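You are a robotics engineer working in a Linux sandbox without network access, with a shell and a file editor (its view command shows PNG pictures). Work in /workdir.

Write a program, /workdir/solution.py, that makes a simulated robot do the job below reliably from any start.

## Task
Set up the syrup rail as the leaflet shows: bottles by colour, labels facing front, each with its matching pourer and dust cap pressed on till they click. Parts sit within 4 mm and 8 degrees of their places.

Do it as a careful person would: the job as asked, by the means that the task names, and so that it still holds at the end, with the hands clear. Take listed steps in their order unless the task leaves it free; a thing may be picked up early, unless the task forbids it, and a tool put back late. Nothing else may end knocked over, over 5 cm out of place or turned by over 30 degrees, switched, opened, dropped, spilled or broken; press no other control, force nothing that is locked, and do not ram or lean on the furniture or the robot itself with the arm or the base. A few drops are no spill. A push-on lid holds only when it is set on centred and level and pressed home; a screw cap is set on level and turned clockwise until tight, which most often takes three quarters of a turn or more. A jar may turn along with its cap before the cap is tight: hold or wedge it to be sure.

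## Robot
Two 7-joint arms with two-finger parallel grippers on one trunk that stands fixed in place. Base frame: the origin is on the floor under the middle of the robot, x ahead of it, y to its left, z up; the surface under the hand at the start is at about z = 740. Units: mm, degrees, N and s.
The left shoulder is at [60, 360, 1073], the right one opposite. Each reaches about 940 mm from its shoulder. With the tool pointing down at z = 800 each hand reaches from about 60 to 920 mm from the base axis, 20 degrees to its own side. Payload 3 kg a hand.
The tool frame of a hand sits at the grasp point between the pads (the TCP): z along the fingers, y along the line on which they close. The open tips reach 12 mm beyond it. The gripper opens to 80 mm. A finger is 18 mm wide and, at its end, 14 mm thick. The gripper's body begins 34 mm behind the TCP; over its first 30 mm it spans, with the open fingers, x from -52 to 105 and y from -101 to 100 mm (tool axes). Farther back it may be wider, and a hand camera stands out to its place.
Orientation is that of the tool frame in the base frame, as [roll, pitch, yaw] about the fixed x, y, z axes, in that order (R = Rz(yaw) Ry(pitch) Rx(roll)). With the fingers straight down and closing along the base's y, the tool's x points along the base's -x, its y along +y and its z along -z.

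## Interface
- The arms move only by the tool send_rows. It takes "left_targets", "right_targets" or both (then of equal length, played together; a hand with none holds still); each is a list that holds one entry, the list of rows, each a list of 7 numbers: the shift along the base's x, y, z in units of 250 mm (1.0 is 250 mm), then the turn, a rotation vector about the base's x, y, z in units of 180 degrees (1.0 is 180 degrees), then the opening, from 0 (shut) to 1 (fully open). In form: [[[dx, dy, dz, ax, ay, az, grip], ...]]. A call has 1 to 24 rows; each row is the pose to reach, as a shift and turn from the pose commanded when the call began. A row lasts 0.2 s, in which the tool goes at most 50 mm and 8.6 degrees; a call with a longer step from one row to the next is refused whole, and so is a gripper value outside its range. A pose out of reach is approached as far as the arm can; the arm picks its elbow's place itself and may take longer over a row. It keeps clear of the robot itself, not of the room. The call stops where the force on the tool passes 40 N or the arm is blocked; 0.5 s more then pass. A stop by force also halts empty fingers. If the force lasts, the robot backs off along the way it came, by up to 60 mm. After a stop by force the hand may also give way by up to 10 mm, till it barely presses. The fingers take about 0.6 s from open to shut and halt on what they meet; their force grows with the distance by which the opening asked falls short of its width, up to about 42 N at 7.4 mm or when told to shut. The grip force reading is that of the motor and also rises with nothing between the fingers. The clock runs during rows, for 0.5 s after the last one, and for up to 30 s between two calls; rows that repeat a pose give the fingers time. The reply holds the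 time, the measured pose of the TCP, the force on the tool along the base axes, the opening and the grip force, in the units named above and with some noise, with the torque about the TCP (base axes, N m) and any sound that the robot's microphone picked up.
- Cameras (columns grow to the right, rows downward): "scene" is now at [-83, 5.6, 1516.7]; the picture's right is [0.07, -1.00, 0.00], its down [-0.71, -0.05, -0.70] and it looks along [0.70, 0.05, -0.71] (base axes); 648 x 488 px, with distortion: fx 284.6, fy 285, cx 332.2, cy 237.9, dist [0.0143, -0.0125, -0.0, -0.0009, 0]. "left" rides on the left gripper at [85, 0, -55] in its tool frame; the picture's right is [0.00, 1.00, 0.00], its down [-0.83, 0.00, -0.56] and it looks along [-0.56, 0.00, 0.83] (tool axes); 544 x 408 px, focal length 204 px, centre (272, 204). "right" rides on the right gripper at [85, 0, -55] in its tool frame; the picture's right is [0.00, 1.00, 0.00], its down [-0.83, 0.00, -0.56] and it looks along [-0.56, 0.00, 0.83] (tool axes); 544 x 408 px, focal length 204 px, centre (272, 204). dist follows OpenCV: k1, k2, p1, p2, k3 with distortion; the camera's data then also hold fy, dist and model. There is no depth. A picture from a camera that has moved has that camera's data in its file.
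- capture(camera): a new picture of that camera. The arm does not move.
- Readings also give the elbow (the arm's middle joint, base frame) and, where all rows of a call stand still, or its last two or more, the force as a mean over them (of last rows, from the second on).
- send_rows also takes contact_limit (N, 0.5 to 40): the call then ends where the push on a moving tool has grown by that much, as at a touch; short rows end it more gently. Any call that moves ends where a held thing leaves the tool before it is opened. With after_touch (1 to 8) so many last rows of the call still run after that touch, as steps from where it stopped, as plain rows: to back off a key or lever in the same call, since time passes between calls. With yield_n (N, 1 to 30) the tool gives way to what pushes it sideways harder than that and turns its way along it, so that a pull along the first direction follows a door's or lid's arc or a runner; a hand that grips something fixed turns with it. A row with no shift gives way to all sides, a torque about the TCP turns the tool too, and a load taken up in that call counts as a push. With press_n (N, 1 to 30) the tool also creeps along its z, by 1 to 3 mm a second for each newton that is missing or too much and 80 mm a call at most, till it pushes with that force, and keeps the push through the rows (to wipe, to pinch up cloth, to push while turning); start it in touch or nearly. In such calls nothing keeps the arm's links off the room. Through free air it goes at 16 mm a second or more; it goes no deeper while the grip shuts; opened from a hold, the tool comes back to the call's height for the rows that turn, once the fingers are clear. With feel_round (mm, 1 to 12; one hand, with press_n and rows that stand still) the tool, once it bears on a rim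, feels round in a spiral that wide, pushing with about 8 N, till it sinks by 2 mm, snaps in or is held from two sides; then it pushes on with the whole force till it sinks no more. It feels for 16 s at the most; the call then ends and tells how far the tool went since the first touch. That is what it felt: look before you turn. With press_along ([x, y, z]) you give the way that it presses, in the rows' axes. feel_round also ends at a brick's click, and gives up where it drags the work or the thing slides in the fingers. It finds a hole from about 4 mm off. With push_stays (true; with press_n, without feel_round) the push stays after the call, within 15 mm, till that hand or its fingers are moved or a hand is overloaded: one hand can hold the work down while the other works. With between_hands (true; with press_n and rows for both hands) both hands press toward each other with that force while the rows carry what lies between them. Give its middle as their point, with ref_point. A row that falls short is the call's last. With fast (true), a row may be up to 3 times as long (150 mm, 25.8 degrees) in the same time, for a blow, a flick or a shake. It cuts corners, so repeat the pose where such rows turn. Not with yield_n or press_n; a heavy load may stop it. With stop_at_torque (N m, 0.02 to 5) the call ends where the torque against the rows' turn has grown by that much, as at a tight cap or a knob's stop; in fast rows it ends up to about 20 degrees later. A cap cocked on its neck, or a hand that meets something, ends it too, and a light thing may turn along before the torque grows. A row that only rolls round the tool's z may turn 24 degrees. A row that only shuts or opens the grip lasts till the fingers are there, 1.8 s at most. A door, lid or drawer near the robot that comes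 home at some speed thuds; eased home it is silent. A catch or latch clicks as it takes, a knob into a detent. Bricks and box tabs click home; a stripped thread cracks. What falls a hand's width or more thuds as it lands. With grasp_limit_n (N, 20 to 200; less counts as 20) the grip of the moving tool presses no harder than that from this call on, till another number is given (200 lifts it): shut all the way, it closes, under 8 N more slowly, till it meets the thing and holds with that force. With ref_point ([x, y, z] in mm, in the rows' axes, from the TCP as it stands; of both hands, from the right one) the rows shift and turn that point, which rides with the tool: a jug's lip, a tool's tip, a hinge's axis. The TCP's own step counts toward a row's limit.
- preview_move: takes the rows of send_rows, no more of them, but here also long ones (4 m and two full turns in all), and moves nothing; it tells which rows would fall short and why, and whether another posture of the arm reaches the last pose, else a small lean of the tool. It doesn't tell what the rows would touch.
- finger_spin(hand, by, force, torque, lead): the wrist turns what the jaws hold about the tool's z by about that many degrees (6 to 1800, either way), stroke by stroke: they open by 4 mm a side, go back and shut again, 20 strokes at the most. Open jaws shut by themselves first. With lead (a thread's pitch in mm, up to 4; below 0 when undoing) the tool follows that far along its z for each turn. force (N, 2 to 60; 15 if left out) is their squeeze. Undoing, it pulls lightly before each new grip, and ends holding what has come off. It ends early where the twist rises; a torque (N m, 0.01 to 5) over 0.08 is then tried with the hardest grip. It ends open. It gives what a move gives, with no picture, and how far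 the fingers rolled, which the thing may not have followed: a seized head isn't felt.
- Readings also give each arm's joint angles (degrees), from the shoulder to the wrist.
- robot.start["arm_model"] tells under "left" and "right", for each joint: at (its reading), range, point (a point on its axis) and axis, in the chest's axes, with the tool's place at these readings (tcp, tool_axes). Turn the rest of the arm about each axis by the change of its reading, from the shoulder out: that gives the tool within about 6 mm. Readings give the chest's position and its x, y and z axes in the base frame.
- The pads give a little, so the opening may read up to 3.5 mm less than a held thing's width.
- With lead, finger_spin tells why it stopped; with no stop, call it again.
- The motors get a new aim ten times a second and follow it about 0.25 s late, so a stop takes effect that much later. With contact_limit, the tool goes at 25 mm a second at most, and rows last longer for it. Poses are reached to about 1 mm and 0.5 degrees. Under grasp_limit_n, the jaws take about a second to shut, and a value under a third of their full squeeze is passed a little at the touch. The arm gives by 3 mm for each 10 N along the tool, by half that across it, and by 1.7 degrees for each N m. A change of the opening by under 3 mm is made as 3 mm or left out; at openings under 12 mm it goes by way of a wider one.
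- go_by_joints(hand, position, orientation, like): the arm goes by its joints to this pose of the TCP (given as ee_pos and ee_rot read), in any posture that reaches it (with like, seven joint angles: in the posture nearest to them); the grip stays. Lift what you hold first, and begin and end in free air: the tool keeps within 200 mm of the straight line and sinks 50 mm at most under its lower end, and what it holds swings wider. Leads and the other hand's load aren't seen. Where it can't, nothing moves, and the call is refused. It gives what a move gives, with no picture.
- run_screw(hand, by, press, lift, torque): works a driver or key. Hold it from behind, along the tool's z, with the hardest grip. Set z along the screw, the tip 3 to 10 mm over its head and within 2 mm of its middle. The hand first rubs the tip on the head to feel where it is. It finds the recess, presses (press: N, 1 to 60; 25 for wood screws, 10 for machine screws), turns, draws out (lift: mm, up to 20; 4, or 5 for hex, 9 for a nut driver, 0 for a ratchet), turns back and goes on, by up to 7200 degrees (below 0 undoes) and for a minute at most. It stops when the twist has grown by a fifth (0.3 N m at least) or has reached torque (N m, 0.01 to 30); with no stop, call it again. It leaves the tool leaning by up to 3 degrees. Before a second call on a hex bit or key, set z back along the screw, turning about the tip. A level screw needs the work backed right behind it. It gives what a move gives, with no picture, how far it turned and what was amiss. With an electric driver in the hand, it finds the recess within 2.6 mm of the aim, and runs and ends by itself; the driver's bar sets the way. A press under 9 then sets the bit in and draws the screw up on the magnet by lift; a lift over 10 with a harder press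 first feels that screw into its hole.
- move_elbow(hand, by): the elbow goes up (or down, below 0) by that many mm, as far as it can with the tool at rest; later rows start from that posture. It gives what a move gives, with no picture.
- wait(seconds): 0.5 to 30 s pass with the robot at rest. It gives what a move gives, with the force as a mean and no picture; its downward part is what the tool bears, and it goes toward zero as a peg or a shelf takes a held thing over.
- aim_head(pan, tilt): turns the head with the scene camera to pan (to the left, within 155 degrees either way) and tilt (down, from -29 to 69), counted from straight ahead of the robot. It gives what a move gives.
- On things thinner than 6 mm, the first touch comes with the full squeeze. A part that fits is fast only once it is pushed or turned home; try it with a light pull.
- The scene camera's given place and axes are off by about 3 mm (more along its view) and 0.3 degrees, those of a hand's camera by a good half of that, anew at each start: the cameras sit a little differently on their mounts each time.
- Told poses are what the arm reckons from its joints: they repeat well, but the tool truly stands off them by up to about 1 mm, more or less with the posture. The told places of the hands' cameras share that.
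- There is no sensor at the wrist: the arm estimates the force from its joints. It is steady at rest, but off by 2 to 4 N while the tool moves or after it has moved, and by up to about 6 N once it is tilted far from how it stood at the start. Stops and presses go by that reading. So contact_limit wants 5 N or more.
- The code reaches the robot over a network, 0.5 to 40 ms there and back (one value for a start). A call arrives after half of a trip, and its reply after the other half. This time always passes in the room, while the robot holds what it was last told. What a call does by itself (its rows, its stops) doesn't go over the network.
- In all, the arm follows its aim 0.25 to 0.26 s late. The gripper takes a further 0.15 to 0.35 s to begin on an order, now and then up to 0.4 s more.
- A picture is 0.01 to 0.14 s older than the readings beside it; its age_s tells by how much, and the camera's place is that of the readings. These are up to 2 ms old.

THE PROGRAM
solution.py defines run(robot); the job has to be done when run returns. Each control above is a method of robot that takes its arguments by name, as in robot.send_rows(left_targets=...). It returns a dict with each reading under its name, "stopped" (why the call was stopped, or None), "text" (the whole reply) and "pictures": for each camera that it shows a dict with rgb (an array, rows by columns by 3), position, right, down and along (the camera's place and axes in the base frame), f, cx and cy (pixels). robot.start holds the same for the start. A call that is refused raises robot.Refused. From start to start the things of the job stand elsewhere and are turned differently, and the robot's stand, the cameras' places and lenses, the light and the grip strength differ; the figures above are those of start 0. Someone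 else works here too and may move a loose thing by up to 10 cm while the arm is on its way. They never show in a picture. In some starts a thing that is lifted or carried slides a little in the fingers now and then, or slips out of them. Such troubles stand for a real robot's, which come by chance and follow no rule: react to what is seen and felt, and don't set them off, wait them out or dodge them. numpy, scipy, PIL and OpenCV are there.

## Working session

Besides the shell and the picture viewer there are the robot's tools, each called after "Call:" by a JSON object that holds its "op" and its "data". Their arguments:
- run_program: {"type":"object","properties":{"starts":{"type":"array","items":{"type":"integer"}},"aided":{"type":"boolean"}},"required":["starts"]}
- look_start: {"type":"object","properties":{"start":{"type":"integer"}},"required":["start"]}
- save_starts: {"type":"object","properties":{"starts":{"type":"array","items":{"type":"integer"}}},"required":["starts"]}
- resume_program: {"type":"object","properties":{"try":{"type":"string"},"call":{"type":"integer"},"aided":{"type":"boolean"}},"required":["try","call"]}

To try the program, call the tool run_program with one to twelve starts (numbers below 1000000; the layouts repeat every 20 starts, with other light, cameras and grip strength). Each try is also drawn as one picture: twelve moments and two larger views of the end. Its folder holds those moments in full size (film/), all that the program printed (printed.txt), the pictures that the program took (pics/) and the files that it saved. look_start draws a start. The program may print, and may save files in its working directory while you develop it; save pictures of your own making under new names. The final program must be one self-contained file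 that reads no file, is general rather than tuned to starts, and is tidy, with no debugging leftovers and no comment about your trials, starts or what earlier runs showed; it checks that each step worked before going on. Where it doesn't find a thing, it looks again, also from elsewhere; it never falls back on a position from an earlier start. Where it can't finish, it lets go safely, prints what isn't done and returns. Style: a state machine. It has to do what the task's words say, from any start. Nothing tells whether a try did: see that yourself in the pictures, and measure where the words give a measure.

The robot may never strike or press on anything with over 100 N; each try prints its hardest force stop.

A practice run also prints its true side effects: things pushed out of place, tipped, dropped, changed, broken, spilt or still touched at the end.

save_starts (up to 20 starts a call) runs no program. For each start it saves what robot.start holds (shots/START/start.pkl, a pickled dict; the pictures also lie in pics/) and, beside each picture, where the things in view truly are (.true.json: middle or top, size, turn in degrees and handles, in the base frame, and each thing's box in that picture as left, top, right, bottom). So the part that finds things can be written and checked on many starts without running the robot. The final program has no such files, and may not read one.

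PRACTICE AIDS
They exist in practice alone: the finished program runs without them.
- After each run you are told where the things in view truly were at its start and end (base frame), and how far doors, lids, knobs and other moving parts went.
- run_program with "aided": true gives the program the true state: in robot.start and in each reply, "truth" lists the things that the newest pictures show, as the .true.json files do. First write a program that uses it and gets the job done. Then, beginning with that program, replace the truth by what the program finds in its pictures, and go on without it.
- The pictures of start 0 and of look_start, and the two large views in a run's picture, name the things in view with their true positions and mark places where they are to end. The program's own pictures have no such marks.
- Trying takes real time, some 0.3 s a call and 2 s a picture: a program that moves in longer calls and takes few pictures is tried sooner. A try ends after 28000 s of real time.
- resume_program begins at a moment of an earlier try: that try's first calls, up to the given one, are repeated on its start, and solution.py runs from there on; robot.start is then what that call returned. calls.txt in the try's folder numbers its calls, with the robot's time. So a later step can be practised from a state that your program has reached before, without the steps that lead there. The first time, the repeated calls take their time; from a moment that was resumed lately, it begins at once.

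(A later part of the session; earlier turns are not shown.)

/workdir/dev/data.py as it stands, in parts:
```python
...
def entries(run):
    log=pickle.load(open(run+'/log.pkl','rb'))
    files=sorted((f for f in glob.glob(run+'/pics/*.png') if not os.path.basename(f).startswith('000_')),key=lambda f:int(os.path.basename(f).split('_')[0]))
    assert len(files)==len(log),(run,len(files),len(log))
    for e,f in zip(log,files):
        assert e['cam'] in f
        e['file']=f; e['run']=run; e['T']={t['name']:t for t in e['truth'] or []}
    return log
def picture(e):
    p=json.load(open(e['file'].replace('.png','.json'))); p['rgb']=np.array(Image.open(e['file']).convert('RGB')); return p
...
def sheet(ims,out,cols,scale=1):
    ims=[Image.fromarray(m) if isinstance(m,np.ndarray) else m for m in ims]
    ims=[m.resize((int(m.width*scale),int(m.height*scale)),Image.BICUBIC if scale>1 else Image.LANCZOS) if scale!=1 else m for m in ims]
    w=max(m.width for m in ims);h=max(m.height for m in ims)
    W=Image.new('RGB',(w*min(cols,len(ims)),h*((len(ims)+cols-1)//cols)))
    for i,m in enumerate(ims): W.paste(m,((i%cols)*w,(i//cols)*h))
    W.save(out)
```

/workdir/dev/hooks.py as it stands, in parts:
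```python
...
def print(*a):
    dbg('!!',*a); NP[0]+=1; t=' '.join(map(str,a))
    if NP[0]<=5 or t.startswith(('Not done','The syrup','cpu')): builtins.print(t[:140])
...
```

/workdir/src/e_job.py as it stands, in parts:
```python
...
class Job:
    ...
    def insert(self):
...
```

```bash
cd /workdir; cat src/e_job.py
```

```text
# --------------------------------------------------------------------------------------
# The job
# --------------------------------------------------------------------------------------

State = enum.Enum("State", "SURVEY CHOOSE READ_LABEL PLAN APPROACH GRASP CARRY INSERT PRESS RELEASE VERIFY "
                           "RECOVER SEARCH INSPECT FINISH DONE")

MOST_TRIES, MOST_HITCHES = 6, 40
PRESS_FORCES = (20.0, 28.0)
LABEL_TOLERANCE = 4.0
HOPS = [(0.0, 0.0)] + [tuple(radius * heading(angle)[:2]) for radius, count in ((2.5, 6), (5.0, 10))
                       for angle in np.arange(count) * 360.0 / count]


class Job:
    def __init__(self, robot):
        self.robot = robot
        self.world = World()
        self.arms = [Arm(robot, side) for side in ("left", "right")]
        self.planner = Planner(self.world, self.arms)
        self.eyes = Eyes(robot, self.world)
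        self.arm = self.part = self.transfer = None
        self.put_off = set()
        self.hitches = 0

    def run(self):
        state = State.SURVEY
        while state is not State.DONE:
            try:
                state = getattr(self, state.name.lower())()
            except (Hitch, self.robot.Refused) as hitch:
                print(f"{state.name.lower()}, {self.part}: {hitch}")
                self.hitches += 1
                state = State.RECOVER if self.hitches < MOST_HITCHES else State.FINISH

    # Ways of getting somewhere.

    def way(self, arm, start, goal, gap, load, before=(), after=()):
        """A route that both the planner and the robot's own preview accept, or None."""
        for route in itertools.islice(self.planner.routes(arm, start, goal, gap, load), 3):
            for other in self.arms:
                if other is not arm and not other.parked and arm is self.arm:
                    self.park(other)
            if arm.can_follow([*before, *route, *after]):
                return route
        return None

    def go(self, arm, goal):
        load = arm.held and (arm.held, arm.held_base, arm.held_frame)
        route = self.way(arm, arm.pose, goal, arm.gap, load)
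        if route:
            arm.move(*route)
            arm.raise_elbow()
        return route is not None

    def park(self, arm):
        if not arm.parked and not self.go(arm, arm.park_pose):
            raise Hitch(f"no way for the {arm.side} arm to its rest")

    def travel(self, arm, goal):
        """Brings an arm to a pose, with the other one out of the way. Returns whether there was a way."""
        self.arm = arm
        return self.go(arm, goal)

    def look_at(self, target, distances, preference, but=()):
        for arm, pose in self.planner.viewpoints(target, distances, preference, but)[:12]:
            if self.travel(arm, pose):
                return self.eyes.look(arm)
        return None

    # The states. Each returns the next one.

    def survey(self):
        views = []
        for arm in self.arms:
            side = arm.kinematics.sense
            above = np.array([*arm.place[:2], 1130.0, 0.0, 0.0])
            arm.move(above, np.array([480.0, side * 230.0, 1130.0, 0.0, 0.0]))
            views.append(self.eyes.look(arm))
            arm.move(arm.park_pose)
        views.append(self.eyes.look_scene())
        self.eyes.find_all(views)
        rail = self.world.rail
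        for turn in (55.0, 125.0):
            view = self.look_at(rail.points((0, 0, 30)), (300.0, 380.0), lambda az: abs(wrap(az - rail.place[2] - turn)))
        tray = self.world.tray
        view = self.look_at(tray.points((0, 0, 30)), (260.0, 320.0), lambda az: 0 * az)
        return State.CHOOSE

    def choose(self):
        world = self.world
        for kind in KINDS:
            waiting = [part for part in world.parts.values() if part.kind == kind and not part.done
                       and part.tries < MOST_TRIES and (kind == "bottle" or world.below(part).done)]
            if waiting:
                if self.put_off.issuperset(waiting):
                    self.put_off.clear()
                    for part in waiting:
                        part.tries += 1
                shoulders = np.array([arm.kinematics.shoulder for arm in self.arms])
                self.part = max(waiting, key=lambda part: (
                    part not in self.put_off, np.linalg.norm(world.seat(part).base - shoulders, axis=1).min()))
                if self.part.base is None:
                    return State.SEARCH
                return State.READ_LABEL if kind == "bottle" and not self.part.label_known else State.PLAN
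        return State.INSPECT

    def look_at_label(self, part):
        view = self.look_at(part.at(75.0), (250.0, 300.0), but=[part],
                            preference=lambda az: 0.5 * abs(abs(wrap(az + 180.0 - part.facing)) - 70.0))
        if view is None:
            raise Hitch("no place to look at the label from")
        if not self.eyes.locate(view, part):
            part.base = None
            raise Hitch("not where it was")
        self.eyes.read_label(view, part)

    def read_label(self):
        self.look_at_label(self.part)
        return State.PLAN

    def plan(self):
        part = self.part
        for transfer in self.planner.transfers(part)[:16]:
            arm, lift = transfer.arm, LIFT[part.kind]
            axes = tool_axes(*transfer.pick[3:])
            load = part, axes.T @ (part.base - transfer.pick[:3]), axes.T @ part.frame
            turn = transfer.azimuth, transfer.pick[4]
            put = np.array([*(transfer.goal.base - tool_axes(*turn) @ load[1]), *turn])
            put = arm.kinematics.within_twist(put)
            ends = raised(transfer.pick, lift), raised(put, lift)
            if (next(self.planner.routes(arm, *ends, part.shape.width, load), None) and self.travel(arm, ends[0])
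                    and self.way(arm, *ends, part.shape.width, load, [transfer.pick, ends[0]], [put])):
                self.transfer = transfer
                return State.APPROACH
        self.put_off.add(part)
        return State.CHOOSE

    def approach(self):
        arm, part = self.arm, self.part
        arm.set_gap(part.shape.opening)
        expected = part.base
        if not self.eyes.locate(self.eyes.look(arm), part):
            part.base = None
            raise Hitch("not where it was")
        if np.linalg.norm(part.base - expected) > 6.0:
            part.label_known = False
            return State.CHOOSE
        self.transfer.pick[:3] = part.at(part.shape.grip_height)
        return State.GRASP

    def grasp(self):
        arm, part, pick = self.arm, self.part, self.transfer.pick
        part.tries += 1
        arm.move(raised(pick, LIFT[part.kind]))
        if arm.lower(pick, step=5.0, limit=7.0):
            raise Hitch("touched something on the way down")
        self.eyes.look(arm)
        arm.set_gap(0.0)
        if abs(arm.gap - part.shape.width + 1.0) > 3.5:
            raise Hitch(f"the fingers closed to {arm.gap:.1f} mm")
        part.base = part.base - arm.axes[:, 1] * ((part.at(part.shape.grip_height) - arm.place) @ arm.axes[:, 1])
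        arm.hold(part)
        arm.move(raised(pick, LIFT[part.kind]), step=12.0)
        if not self.eyes.locate_in_hand(self.eyes.look(arm), arm):
            raise Hitch("not seen in the hand")
        return State.CARRY

    def put_pose(self):
        arm, goal = self.arm, self.transfer.goal
        azimuth = self.transfer.azimuth
        if self.part.kind == "bottle" and self.transfer.final:
            azimuth = arm.pose[3] + wrap(goal.facing - self.part.facing)
        return arm.kinematics.within_twist(arm.pose_to_bring(goal.base, azimuth))

    def carry(self):
        arm, part = self.arm, self.part
        for _ in range(4):
            above = raised(self.put_pose(), LIFT[part.kind])
            if not self.travel(arm, above):
                raise Hitch("no way to its place")
            view = self.eyes.look(arm)
            if not self.eyes.locate_in_hand(view, arm):
                raise Hitch("not seen in the hand")
            if self.transfer.final:
                if not self.eyes.locate(view, self.world.below(part)):
                    raise Hitch("its place is not where it was")
                self.transfer.goal = self.world.seat(part)
            if abs(raised(self.put_pose(), LIFT[part.kind]) - above).max() < 4.0:
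                return State.INSERT
        raise Hitch("it does not keep still in the hand")

    def insert(self):
        arm, part, goal = self.arm, self.part, self.transfer.goal
        for hop in HOPS:
            pose = self.put_pose() + [*hop, 0, 0, 0]
            arm.move(raised(pose, part.shape.entry + 6.0), step=12.0)
            arm.lower(raised(pose, -4.0))
            if part.base[2] - goal.base[2] < part.shape.entry / 3:
                return State.PRESS if self.transfer.final and part.kind != "bottle" else State.RELEASE
            arm.move(raised(arm.pose, 6.0))
            if not self.eyes.locate_in_hand(self.eyes.look(arm), arm):
                raise Hitch("not seen in the hand")
        raise Hitch("it does not go in")

    def press(self):
        if not any(self.arm.press(force) for force in PRESS_FORCES):
            print(f"press, {self.part}: no click")
        return State.RELEASE

    def release(self):
        arm, part = self.arm, self.part
        arm.held = None
        part.base = np.array([*part.base[:2], self.transfer.goal.base[2]])
        part.frame = spin(part.facing)
        arm.set_gap(part.shape.opening)
        arm.back_off(LIFT[part.kind])
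        return State.VERIFY

    def verify(self):
        part = self.part
        if not self.eyes.locate(self.eyes.look(self.arm), part):
            part.base = None
            raise Hitch("not where it was set down")
        if self.transfer.final:
            seat = self.world.seat(part)
            part.done = np.linalg.norm(part.base - seat.base) < 4.0
            if part.kind == "bottle":
                self.look_at_label(part)
                part.done &= abs(wrap(part.facing - seat.facing)) < LABEL_TOLERANCE
        self.put_off.clear()
        return State.CHOOSE

    def recover(self):
        arm, part = self.arm, self.part
        if arm is None:
            return State.FINISH
        if arm.held:
            if arm.gap > part.shape.width - 5.0 and self.eyes.locate_in_hand(self.eyes.look(arm), arm):
                arm.back_off(45.0)
                part.tries += 1
                return State.CARRY if part.tries < MOST_TRIES else State.FINISH
            arm.held = part.base = None
        arm.set_gap(part.shape.opening)
        arm.back_off(45.0)
        self.eyes.look(arm)
        return State.CHOOSE

    def search(self):
        for arm in self.arms:
            self.park(arm)
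        views = [self.eyes.look_scene()]
        for arm in self.arms:
            if self.travel(arm, np.array([480.0, arm.kinematics.sense * 230.0, 1130.0, 0.0, 0.0])):
                views.append(self.eyes.look(arm))
        self.eyes.find_all(views)
        if self.part.base is None or not self.part.upright:
            self.part.tries = MOST_TRIES
        return State.CHOOSE

    def inspect(self):
        return State.FINISH

    def finish(self):
        self.arm = None
        for arm in self.arms:
            try:
                self.park(arm)
            except Hitch as hitch:
                print(hitch)
        missing = [str(part) for part in self.world.parts.values() if not part.done]
        print("Not done: " + ", ".join(missing) if missing else "The syrup rail is set up.")
        return State.DONE


def run(robot):
    Job(robot).run()
```

```bash
cd /workdir; cat dev/build.sh dev/hooks.py dev/aided_eyes.py dev/data.py dev/tools.py
```

```text
#!/bin/bash
cd /workdir
case $1 in
 aided) cat src/a_world.py src/b_arm.py src/c_plan.py dev/aided_eyes.py src/e_job.py dev/hooks.py > solution.py;;
 dev) cat src/a_world.py src/b_arm.py src/c_plan.py src/d_eyes.py src/e_job.py dev/hooks.py > solution.py;;
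 final) cat src/a_world.py src/b_arm.py src/c_plan.py src/d_eyes.py src/e_job.py > solution.py;;
esac
python3 -B -c "import solution" && date

# ---------------- development hooks (not part of the final program) ----------------
import pickle, time, traceback, builtins
np.set_printoptions(precision=1, suppress=True, linewidth=200)
DBG=[]
def dbg(*a): DBG.append(' '.join(map(str,a)))
NP=[0]
def print(*a):
    dbg('!!',*a); NP[0]+=1; t=' '.join(map(str,a))
    if NP[0]<=5 or t.startswith(('Not done','The syrup','cpu')): builtins.print(t[:140])
class Spy:
    def __init__(s,robot):
        s._r=robot; s.start=robot.start; s.Refused=robot.Refused; s.log=[]; s.job=None; s.state=''; s.n=0; s.t=0
    def __getattr__(s,name):
        f=getattr(s._r,name)
        def g(**kw):
            s.n+=1
            r=f(**kw); s.t=r.get('time_s',s.t)
            if name=='capture':
                j=s.job; arm={a.side:a for a in j.arms}.get(kw['camera'])
                s.log.append(dict(n=s.n,cam=kw['camera'],state=s.state,part=str(j.part),truth=r.get('truth'),
                    arm=arm and dict(place=arm.place,axes=arm.axes,gap=arm.gap,shift=arm.camera_shift,held=arm.held and (str(arm.held),arm.held_base,arm.held_frame)),
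                    parts={str(p):(p.base,p.frame,p.done) for p in j.world.parts.values()},
                    blocks={k:getattr(j.world,k) and getattr(j.world,k).place.copy() for k in ('rail','tray','leaflet')},pockets=dict(j.world.pockets)))
                dbg('    #%d picture'%s.n,kw['camera'])
            elif name=='preview_move':
                if 'short' in r['text']: dbg('    #%d'%s.n,r['text'])
            else:
                extra=[('touch' if 'as much as was asked' in l else l[:200]) for l in r['text'].split('\n') if l and not any(l.startswith(k) for k in ('left_','right_','chest','head','time_s','left joints','right joints','stops so far','truth'))]
                side=kw.get('hand') or ('left' if 'left_targets' in kw else 'right')
                dbg('    #%d'%s.n,name[:4],side[0],np.array(r[side+'_ee_pos']),'q',np.round(r[side+'_joint angles']).astype(int),'F',np.array(r[side+'_ft_force']),'gap',r[side+'_finger_gap'],*extra)
            return r
        return g
def run(robot):
    spy=Spy(robot); job=Job(spy); spy.job=job
    for st in State:
        n=st.name.lower()
        if hasattr(job,n):
            def mk(f,n):
                def g():
                    spy.state=n
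                    if n=='approach':
                        t=job.transfer; dbg('#%d t=%.0f'%(spy.n,spy.t),job.part,t.arm.side,'pick',t.pick,'az %.0f'%wrap(t.azimuth),'cost %.0f'%t.cost,'' if t.final else 'RELAY %s'%t.goal.base)
                    else: dbg('  [%s]'%n)
                    return f()
                return g
            setattr(job,n,mk(getattr(job,n),n))
    t0=time.process_time()
    try: job.run()
    finally:
        pickle.dump(spy.log,open('log.pkl','wb')); print('cpu %.0f s, %d pictures'%(time.process_time()-t0,len(spy.log)))
        open('debug.txt','w').write('\n'.join(DBG)+'\n')
import pickle
NAMES={'red':'grenadine','green':'mint','yellow':'banana','blue':'curacao','purple':'violet'}
def tname(p): return {'bottle':f'small {NAMES[p.colour]} bottle','pourer':f'{p.colour} pourer','cap':f'{p.colour} dust cap'}[p.kind]
MID={'bottle':84,'pourer':15.75,'cap':13}
class Eyes:
    def __init__(s,robot,world): s.robot,s.world=robot,world; s.seen={}
    def grab(s,cam):
        r=s.robot.capture(camera=cam); t={x['name']:x for x in r['truth']}; s.seen.update(t)
        if 'leaflet' in t and s.world.leaflet:
            l=t['leaflet']; s.world.leaflet=Leaflet(np.array([*(np.array(l['centre'])-75*heading(l['yaw']+90))[:2],l['yaw']+90]))
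        if 'drying block' in t and s.world.tray:
            l=t['drying block']; s.world.tray.place=np.array([*l['centre'][:2],l['yaw']+90])
        return t
    def look(s,arm): return s.grab(arm.side)
    def look_scene(s): return s.grab('scene')
    def setp(s,p,t):
        p.base=np.array(t['centre'])-UP*MID[p.kind]; p.frame=spin(t['yaw']-90 if p.kind=='bottle' else 0)
        if abs(p.base[2]-764)<1: p.base[2]=764
        if t['tilt']>20:
            p.frame=p.frame@Rotation.from_euler('x',90,degrees=True).as_matrix(); p.base=np.array(t['centre'])-p.axis*MID[p.kind]
    def find_all(s,views):
        w=s.world; th=s.seen
        r=th['syrup rail']; w.rail=Block(RAIL_SIZE,np.array([*r['centre'][:2],r['yaw']])); w.pockets=dict(zip(COLOURS,POCKETS))
        for p in w.parts.values():
            if any(tname(p) in v for v in views): s.setp(p,th[tname(p)])
        if w.tray is None:
            m=np.mean([p.base for p in w.parts.values() if p.kind!='bottle'],0)
            w.tray=Block(TRAY_SIZE,np.array([*m[:2],th['red pourer']['yaw']+90]))
            w.tray_holes=w.tray.local(np.array([w.parts['pourer',c].base for c in COLOURS]))
            w.leaflet=Leaflet(np.array([w.tray.corners()[:,0].max()+30,m[1]-100,0]))
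    def locate(s,view,p):
        if isinstance(p,Block):
            r=s.seen['syrup rail']; new=np.array([*r['centre'][:2],r['yaw']])
            if abs(new-p.place).max()>1.5: print('RAIL MOVED',p.place,new)
            p.place=new; return True
        if tname(p) not in view: return False
        old=p.base.copy(); s.setp(p,view[tname(p)])
        if np.linalg.norm(old-p.base)>2: (print if np.linalg.norm(old-p.base)>5 else dbg)('MOVED',p,old,view[tname(p)])
        return p.upright
    def read_label(s,view,p): p.label_known=True
    def locate_in_hand(s,view,arm):
        p=arm.held; t=view.get(tname(p))
        if t is None: return False
        d=arm.axes.T@(np.array(t['centre'])-p.at(MID[p.kind]))
        if np.linalg.norm(d)>1.3 or t['tilt']>1 or (p.kind=='bottle' and abs(wrap(t['yaw']-90-p.facing))>1.5):
            (print if np.linalg.norm(d)>2.5 or t['tilt']>1 else dbg)('INHAND',p,'shift(tool)',d,'tilt',t['tilt'],'dyaw %.1f'%wrap(t['yaw']-90-p.facing))
            if np.linalg.norm(d)>40: return False
            p.base=p.base+arm.axes@d
            if p.kind=='bottle': p.frame=spin(wrap(t['yaw']-90-p.facing))@p.frame
            arm.hold(p)
        return True
import pickle,glob,json,os,numpy as np
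from PIL import Image
def entries(run):
    log=pickle.load(open(run+'/log.pkl','rb'))
    files=sorted((f for f in glob.glob(run+'/pics/*.png') if not os.path.basename(f).startswith('000_')),key=lambda f:int(os.path.basename(f).split('_')[0]))
    assert len(files)==len(log),(run,len(files),len(log))
    for e,f in zip(log,files):
        assert e['cam'] in f
        e['file']=f; e['run']=run; e['T']={t['name']:t for t in e['truth'] or []}
    return log
def picture(e):
    p=json.load(open(e['file'].replace('.png','.json'))); p['rgb']=np.array(Image.open(e['file']).convert('RGB')); return p
def find(run,n): return next(e for e in entries(run) if e['n']==n)
def sheet(ims,out,cols,scale=1):
    ims=[Image.fromarray(m) if isinstance(m,np.ndarray) else m for m in ims]
    ims=[m.resize((int(m.width*scale),int(m.height*scale)),Image.BICUBIC if scale>1 else Image.LANCZOS) if scale!=1 else m for m in ims]
    w=max(m.width for m in ims);h=max(m.height for m in ims)
    W=Image.new('RGB',(w*min(cols,len(ims)),h*((len(ims)+cols-1)//cols)))
    for i,m in enumerate(ims): W.paste(m,((i%cols)*w,(i//cols)*h))
    W.save(out)
import numpy as np, cv2, json, pickle, glob
from PIL import Image
def loadpic(path):
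    p=json.load(open(path.replace('.png','.json')))
    p={k:(np.array(v) if isinstance(v,list) else v) for k,v in p.items()}
    p['rgb']=np.array(Image.open(path).convert('RGB'))
    return p
def proj(p,X):
    d=np.asarray(X,float)-p['position']
    z=d@p['along']; x=d@p['right']/z; y=d@p['down']/z
    if 'dist' in p:
        k1,k2,p1,p2,k3=p['dist']; r2=x*x+y*y; g=1+k1*r2+k2*r2*r2+k3*r2**3
        x,y=x*g+2*p1*x*y+p2*(r2+2*x*x), y*g+p1*(r2+2*y*y)+2*p2*x*y
    return np.stack([p['cx']+p['f']*x,p['cy']+p.get('fy',p['f'])*y],-1)
def plane(p,O,U,V,us,vs):
    X=np.asarray(O,float)+us[None,:,None]*np.asarray(U,float)+vs[:,None,None]*np.asarray(V,float)
    uv=proj(p,X).astype(np.float32)
    return cv2.remap(p['rgb'],uv[...,0],uv[...,1],cv2.INTER_CUBIC)
def grid(im,us,vs,step=10):
    im=im.copy()
    for k in np.arange(np.ceil(min(us)/step)*step,max(us),step):
        i=int(np.argmin(abs(us-k))); cv2.line(im,(i,0),(i,8),(255,0,0),1); cv2.putText(im,'%d'%k,(i-8,20),0,0.3,(255,0,0),1)
    for k in np.arange(np.ceil(min(vs)/step)*step,max(vs),step):
        i=int(np.argmin(abs(vs-k))); cv2.line(im,(0,i),(8,i),(255,0,0),1); cv2.putText(im,'%d'%k,(10,i+3),0,0.3,(255,0,0),1)
    return im
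def save(n,im): Image.fromarray(im).save(n)
```

View /workdir/start0/pics/000_scene.png

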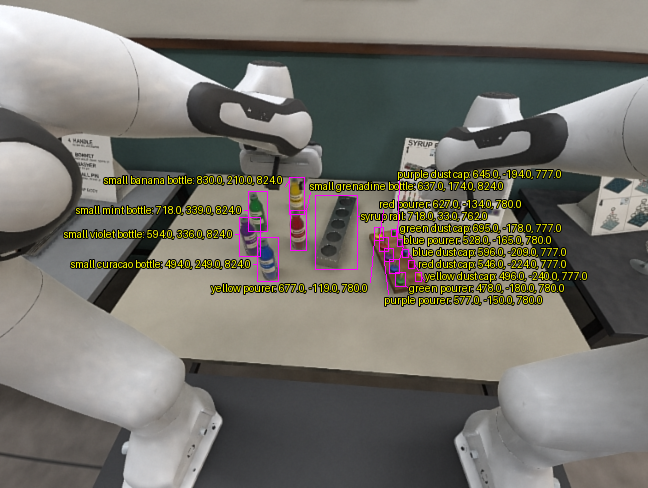

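```bash
cd /workdir; cat > /tmp/a.py <<'E'
import sys; sys.path.insert(0,'dev')
from data import *
es=entries('runs/013_start14')
for e in es[:30]: print(e['n'],e['cam'],e['state'],e['part'],e['arm'] and e['arm']['place'].round(),len(e['T']))
sheet([picture(e)['rgb'] for e in es[:6]],'v/a.png',3)
print({k:v for k,v in picture(es[2]).items() if k!='rgb'})
print({k:v for k,v in picture(es[0]).items() if k!='rgb'})
print(es[2]['truth'][:4])
E
python3 /tmp/a.py; nproc; free -g
```

```text
2 left survey None [ 480.  230. 1130.] 16
5 right survey None [ 480. -230. 1129.] 16
7 scene survey None None 16
10 left survey None [650.  83. 964.] 16
13 left survey None [637. -16. 964.] 16
19 right survey None [ 641. -283.  931.] 16
24 left read_label yellow bottle [796. 174. 967.] 16
29 left approach yellow bottle [834. 214. 952.] 16
32 left grasp yellow bottle [834. 214. 897.] 16
35 left grasp yellow bottle [834. 213. 951.] 16
38 left carry yellow bottle [709.  26. 958.] 16
44 left verify yellow bottle [710.  27. 959.] 16
47 left verify yellow bottle [696.  80. 974.] 16
51 left read_label blue bottle [505. 268. 968.] 16
57 left approach blue bottle [466. 229. 952.] 16
60 left grasp blue bottle [466. 229. 897.] 16
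63 left grasp blue bottle [466. 229. 952.] 16
67 left carry blue bottle [699. -44. 958.] 16
74 left verify blue bottle [699. -44. 958.] 16
78 left verify blue bottle [692. -54. 982.] 16
81 left read_label green bottle [789. 393. 968.] 16
86 left approach green bottle [836. 421. 952.] 16
89 left grasp green bottle [836. 420. 897.] 16
92 left grasp green bottle [836. 421. 952.] 16
95 left carry green bottle [718.  94. 958.] 16
101 left verify green bottle [719.  94. 958.] 16
105 left verify green bottle [704. 146. 973.] 16
108 left read_label red bottle [542. 224. 968.] 16
113 left approach red bottle [591. 196. 952.] 16
116 left grasp red bottle [591. 196. 897.] 16
{'position': [-83.0, 3.9, 1516.5], 'right': [0.0484, -0.9988, 0.0], 'down': [-0.7111, -0.0344, -0.7022], 'along': [0.7014, 0.0339, -0.712], 'f': 313.9, 'cx': 332.2, 'cy': 237.9, 'fy': 314.3, 'dist': [0.0143, -0.0125, -0.0, -0.0009, 0], 'model': 'radial', 'age_s': 0.043}
{'position': [394.3, 229.5, 1184.1], 'right': [-0.0002, 1.0, -0.0006], 'down': [0.8254, 0.0006, 0.5645], 'along': [0.5645, -0.0004, -0.8254], 'f': 203.9, 'cx': 272.0, 'cy': 204.0, 'age_s': 0.023}
[{'name': 'syrup rail', 'centre': [709.0, 25.0, 762.0], 'size': [360.0, 76.0, 44.0], 'yaw': -98.0, 'tilt': 0, 'foot_top_z': [740.0, 784.0]}, {'name': 'small grenadine bottle', 'centre': [591.0, 196.0, 824.0], 'size': [52.0, 52.0, 168.0], 'yaw': -43.0, 'tilt': 0, 'foot_top_z': [740.0, 908.0]}, {'name': 'small mint bottle', 'centre': [836.0, 421.0, 824.0], 'size': [52.0, 52.0, 168.0], 'yaw': -136.0, 'tilt': 0, 'foot_top_z': [740.0, 908.0]}, {'name': 'small banana bottle', 'centre': [834.0, 213.0, 824.0], 'size': [52.0, 52.0, 168.0], 'yaw': -110.0, 'tilt': 0, 'foot_top_z': [740.0, 908.0]}]
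2
               total        used        free      shared  buff/cache   available
Mem:               3           0           3           0           0           3
Swap:              0           0           0
```

View /workdir/v/a.png

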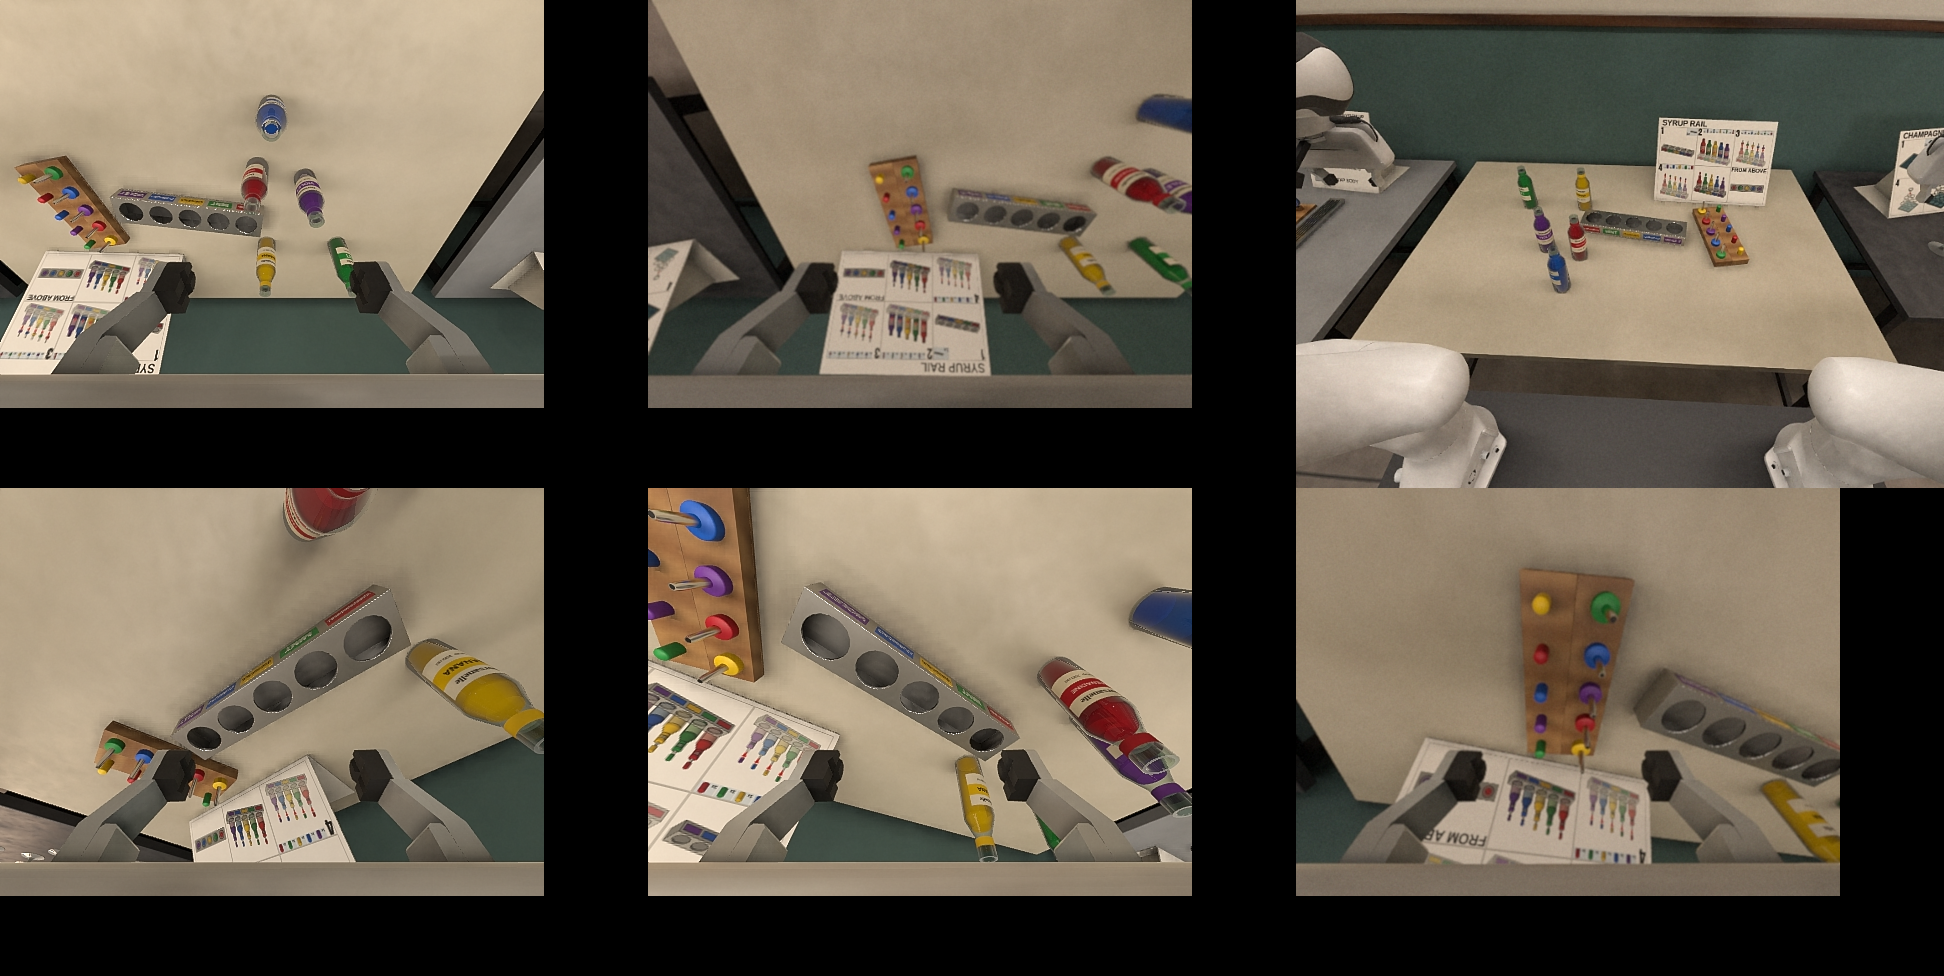

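```bash
cd /workdir; cat > /tmp/a.py <<'E'
import sys; sys.path.insert(0,'dev')
from data import *
es=entries('runs/013_start14')
sel=[e for e in es if e['part']=='blue bottle']
print([(e['n'],e['state']) for e in sel])
sheet([picture(e)['rgb'][::-1,::-1] for e in sel[:2]+sel[3:7]],'v/a.png',3,1.2)
sel=[e for e in es if e['part'] in('blue pourer',)]+[e for e in es if e['part'] in('blue cap',)]
print([(e['n'],e['state']) for e in sel])
sheet([picture(e)['rgb'][::-1,::-1] for e in sel if True][:12],'v/b.png',4,0.9)
E
python3 /tmp/a.py
```

```text
[(51, 'read_label'), (57, 'approach'), (60, 'grasp'), (63, 'grasp'), (67, 'carry'), (74, 'verify'), (78, 'verify')]
[(186, 'approach'), (189, 'grasp'), (192, 'grasp'), (195, 'carry'), (202, 'verify'), (294, 'approach'), (297, 'grasp'), (300, 'grasp'), (303, 'carry'), (310, 'verify')]
```

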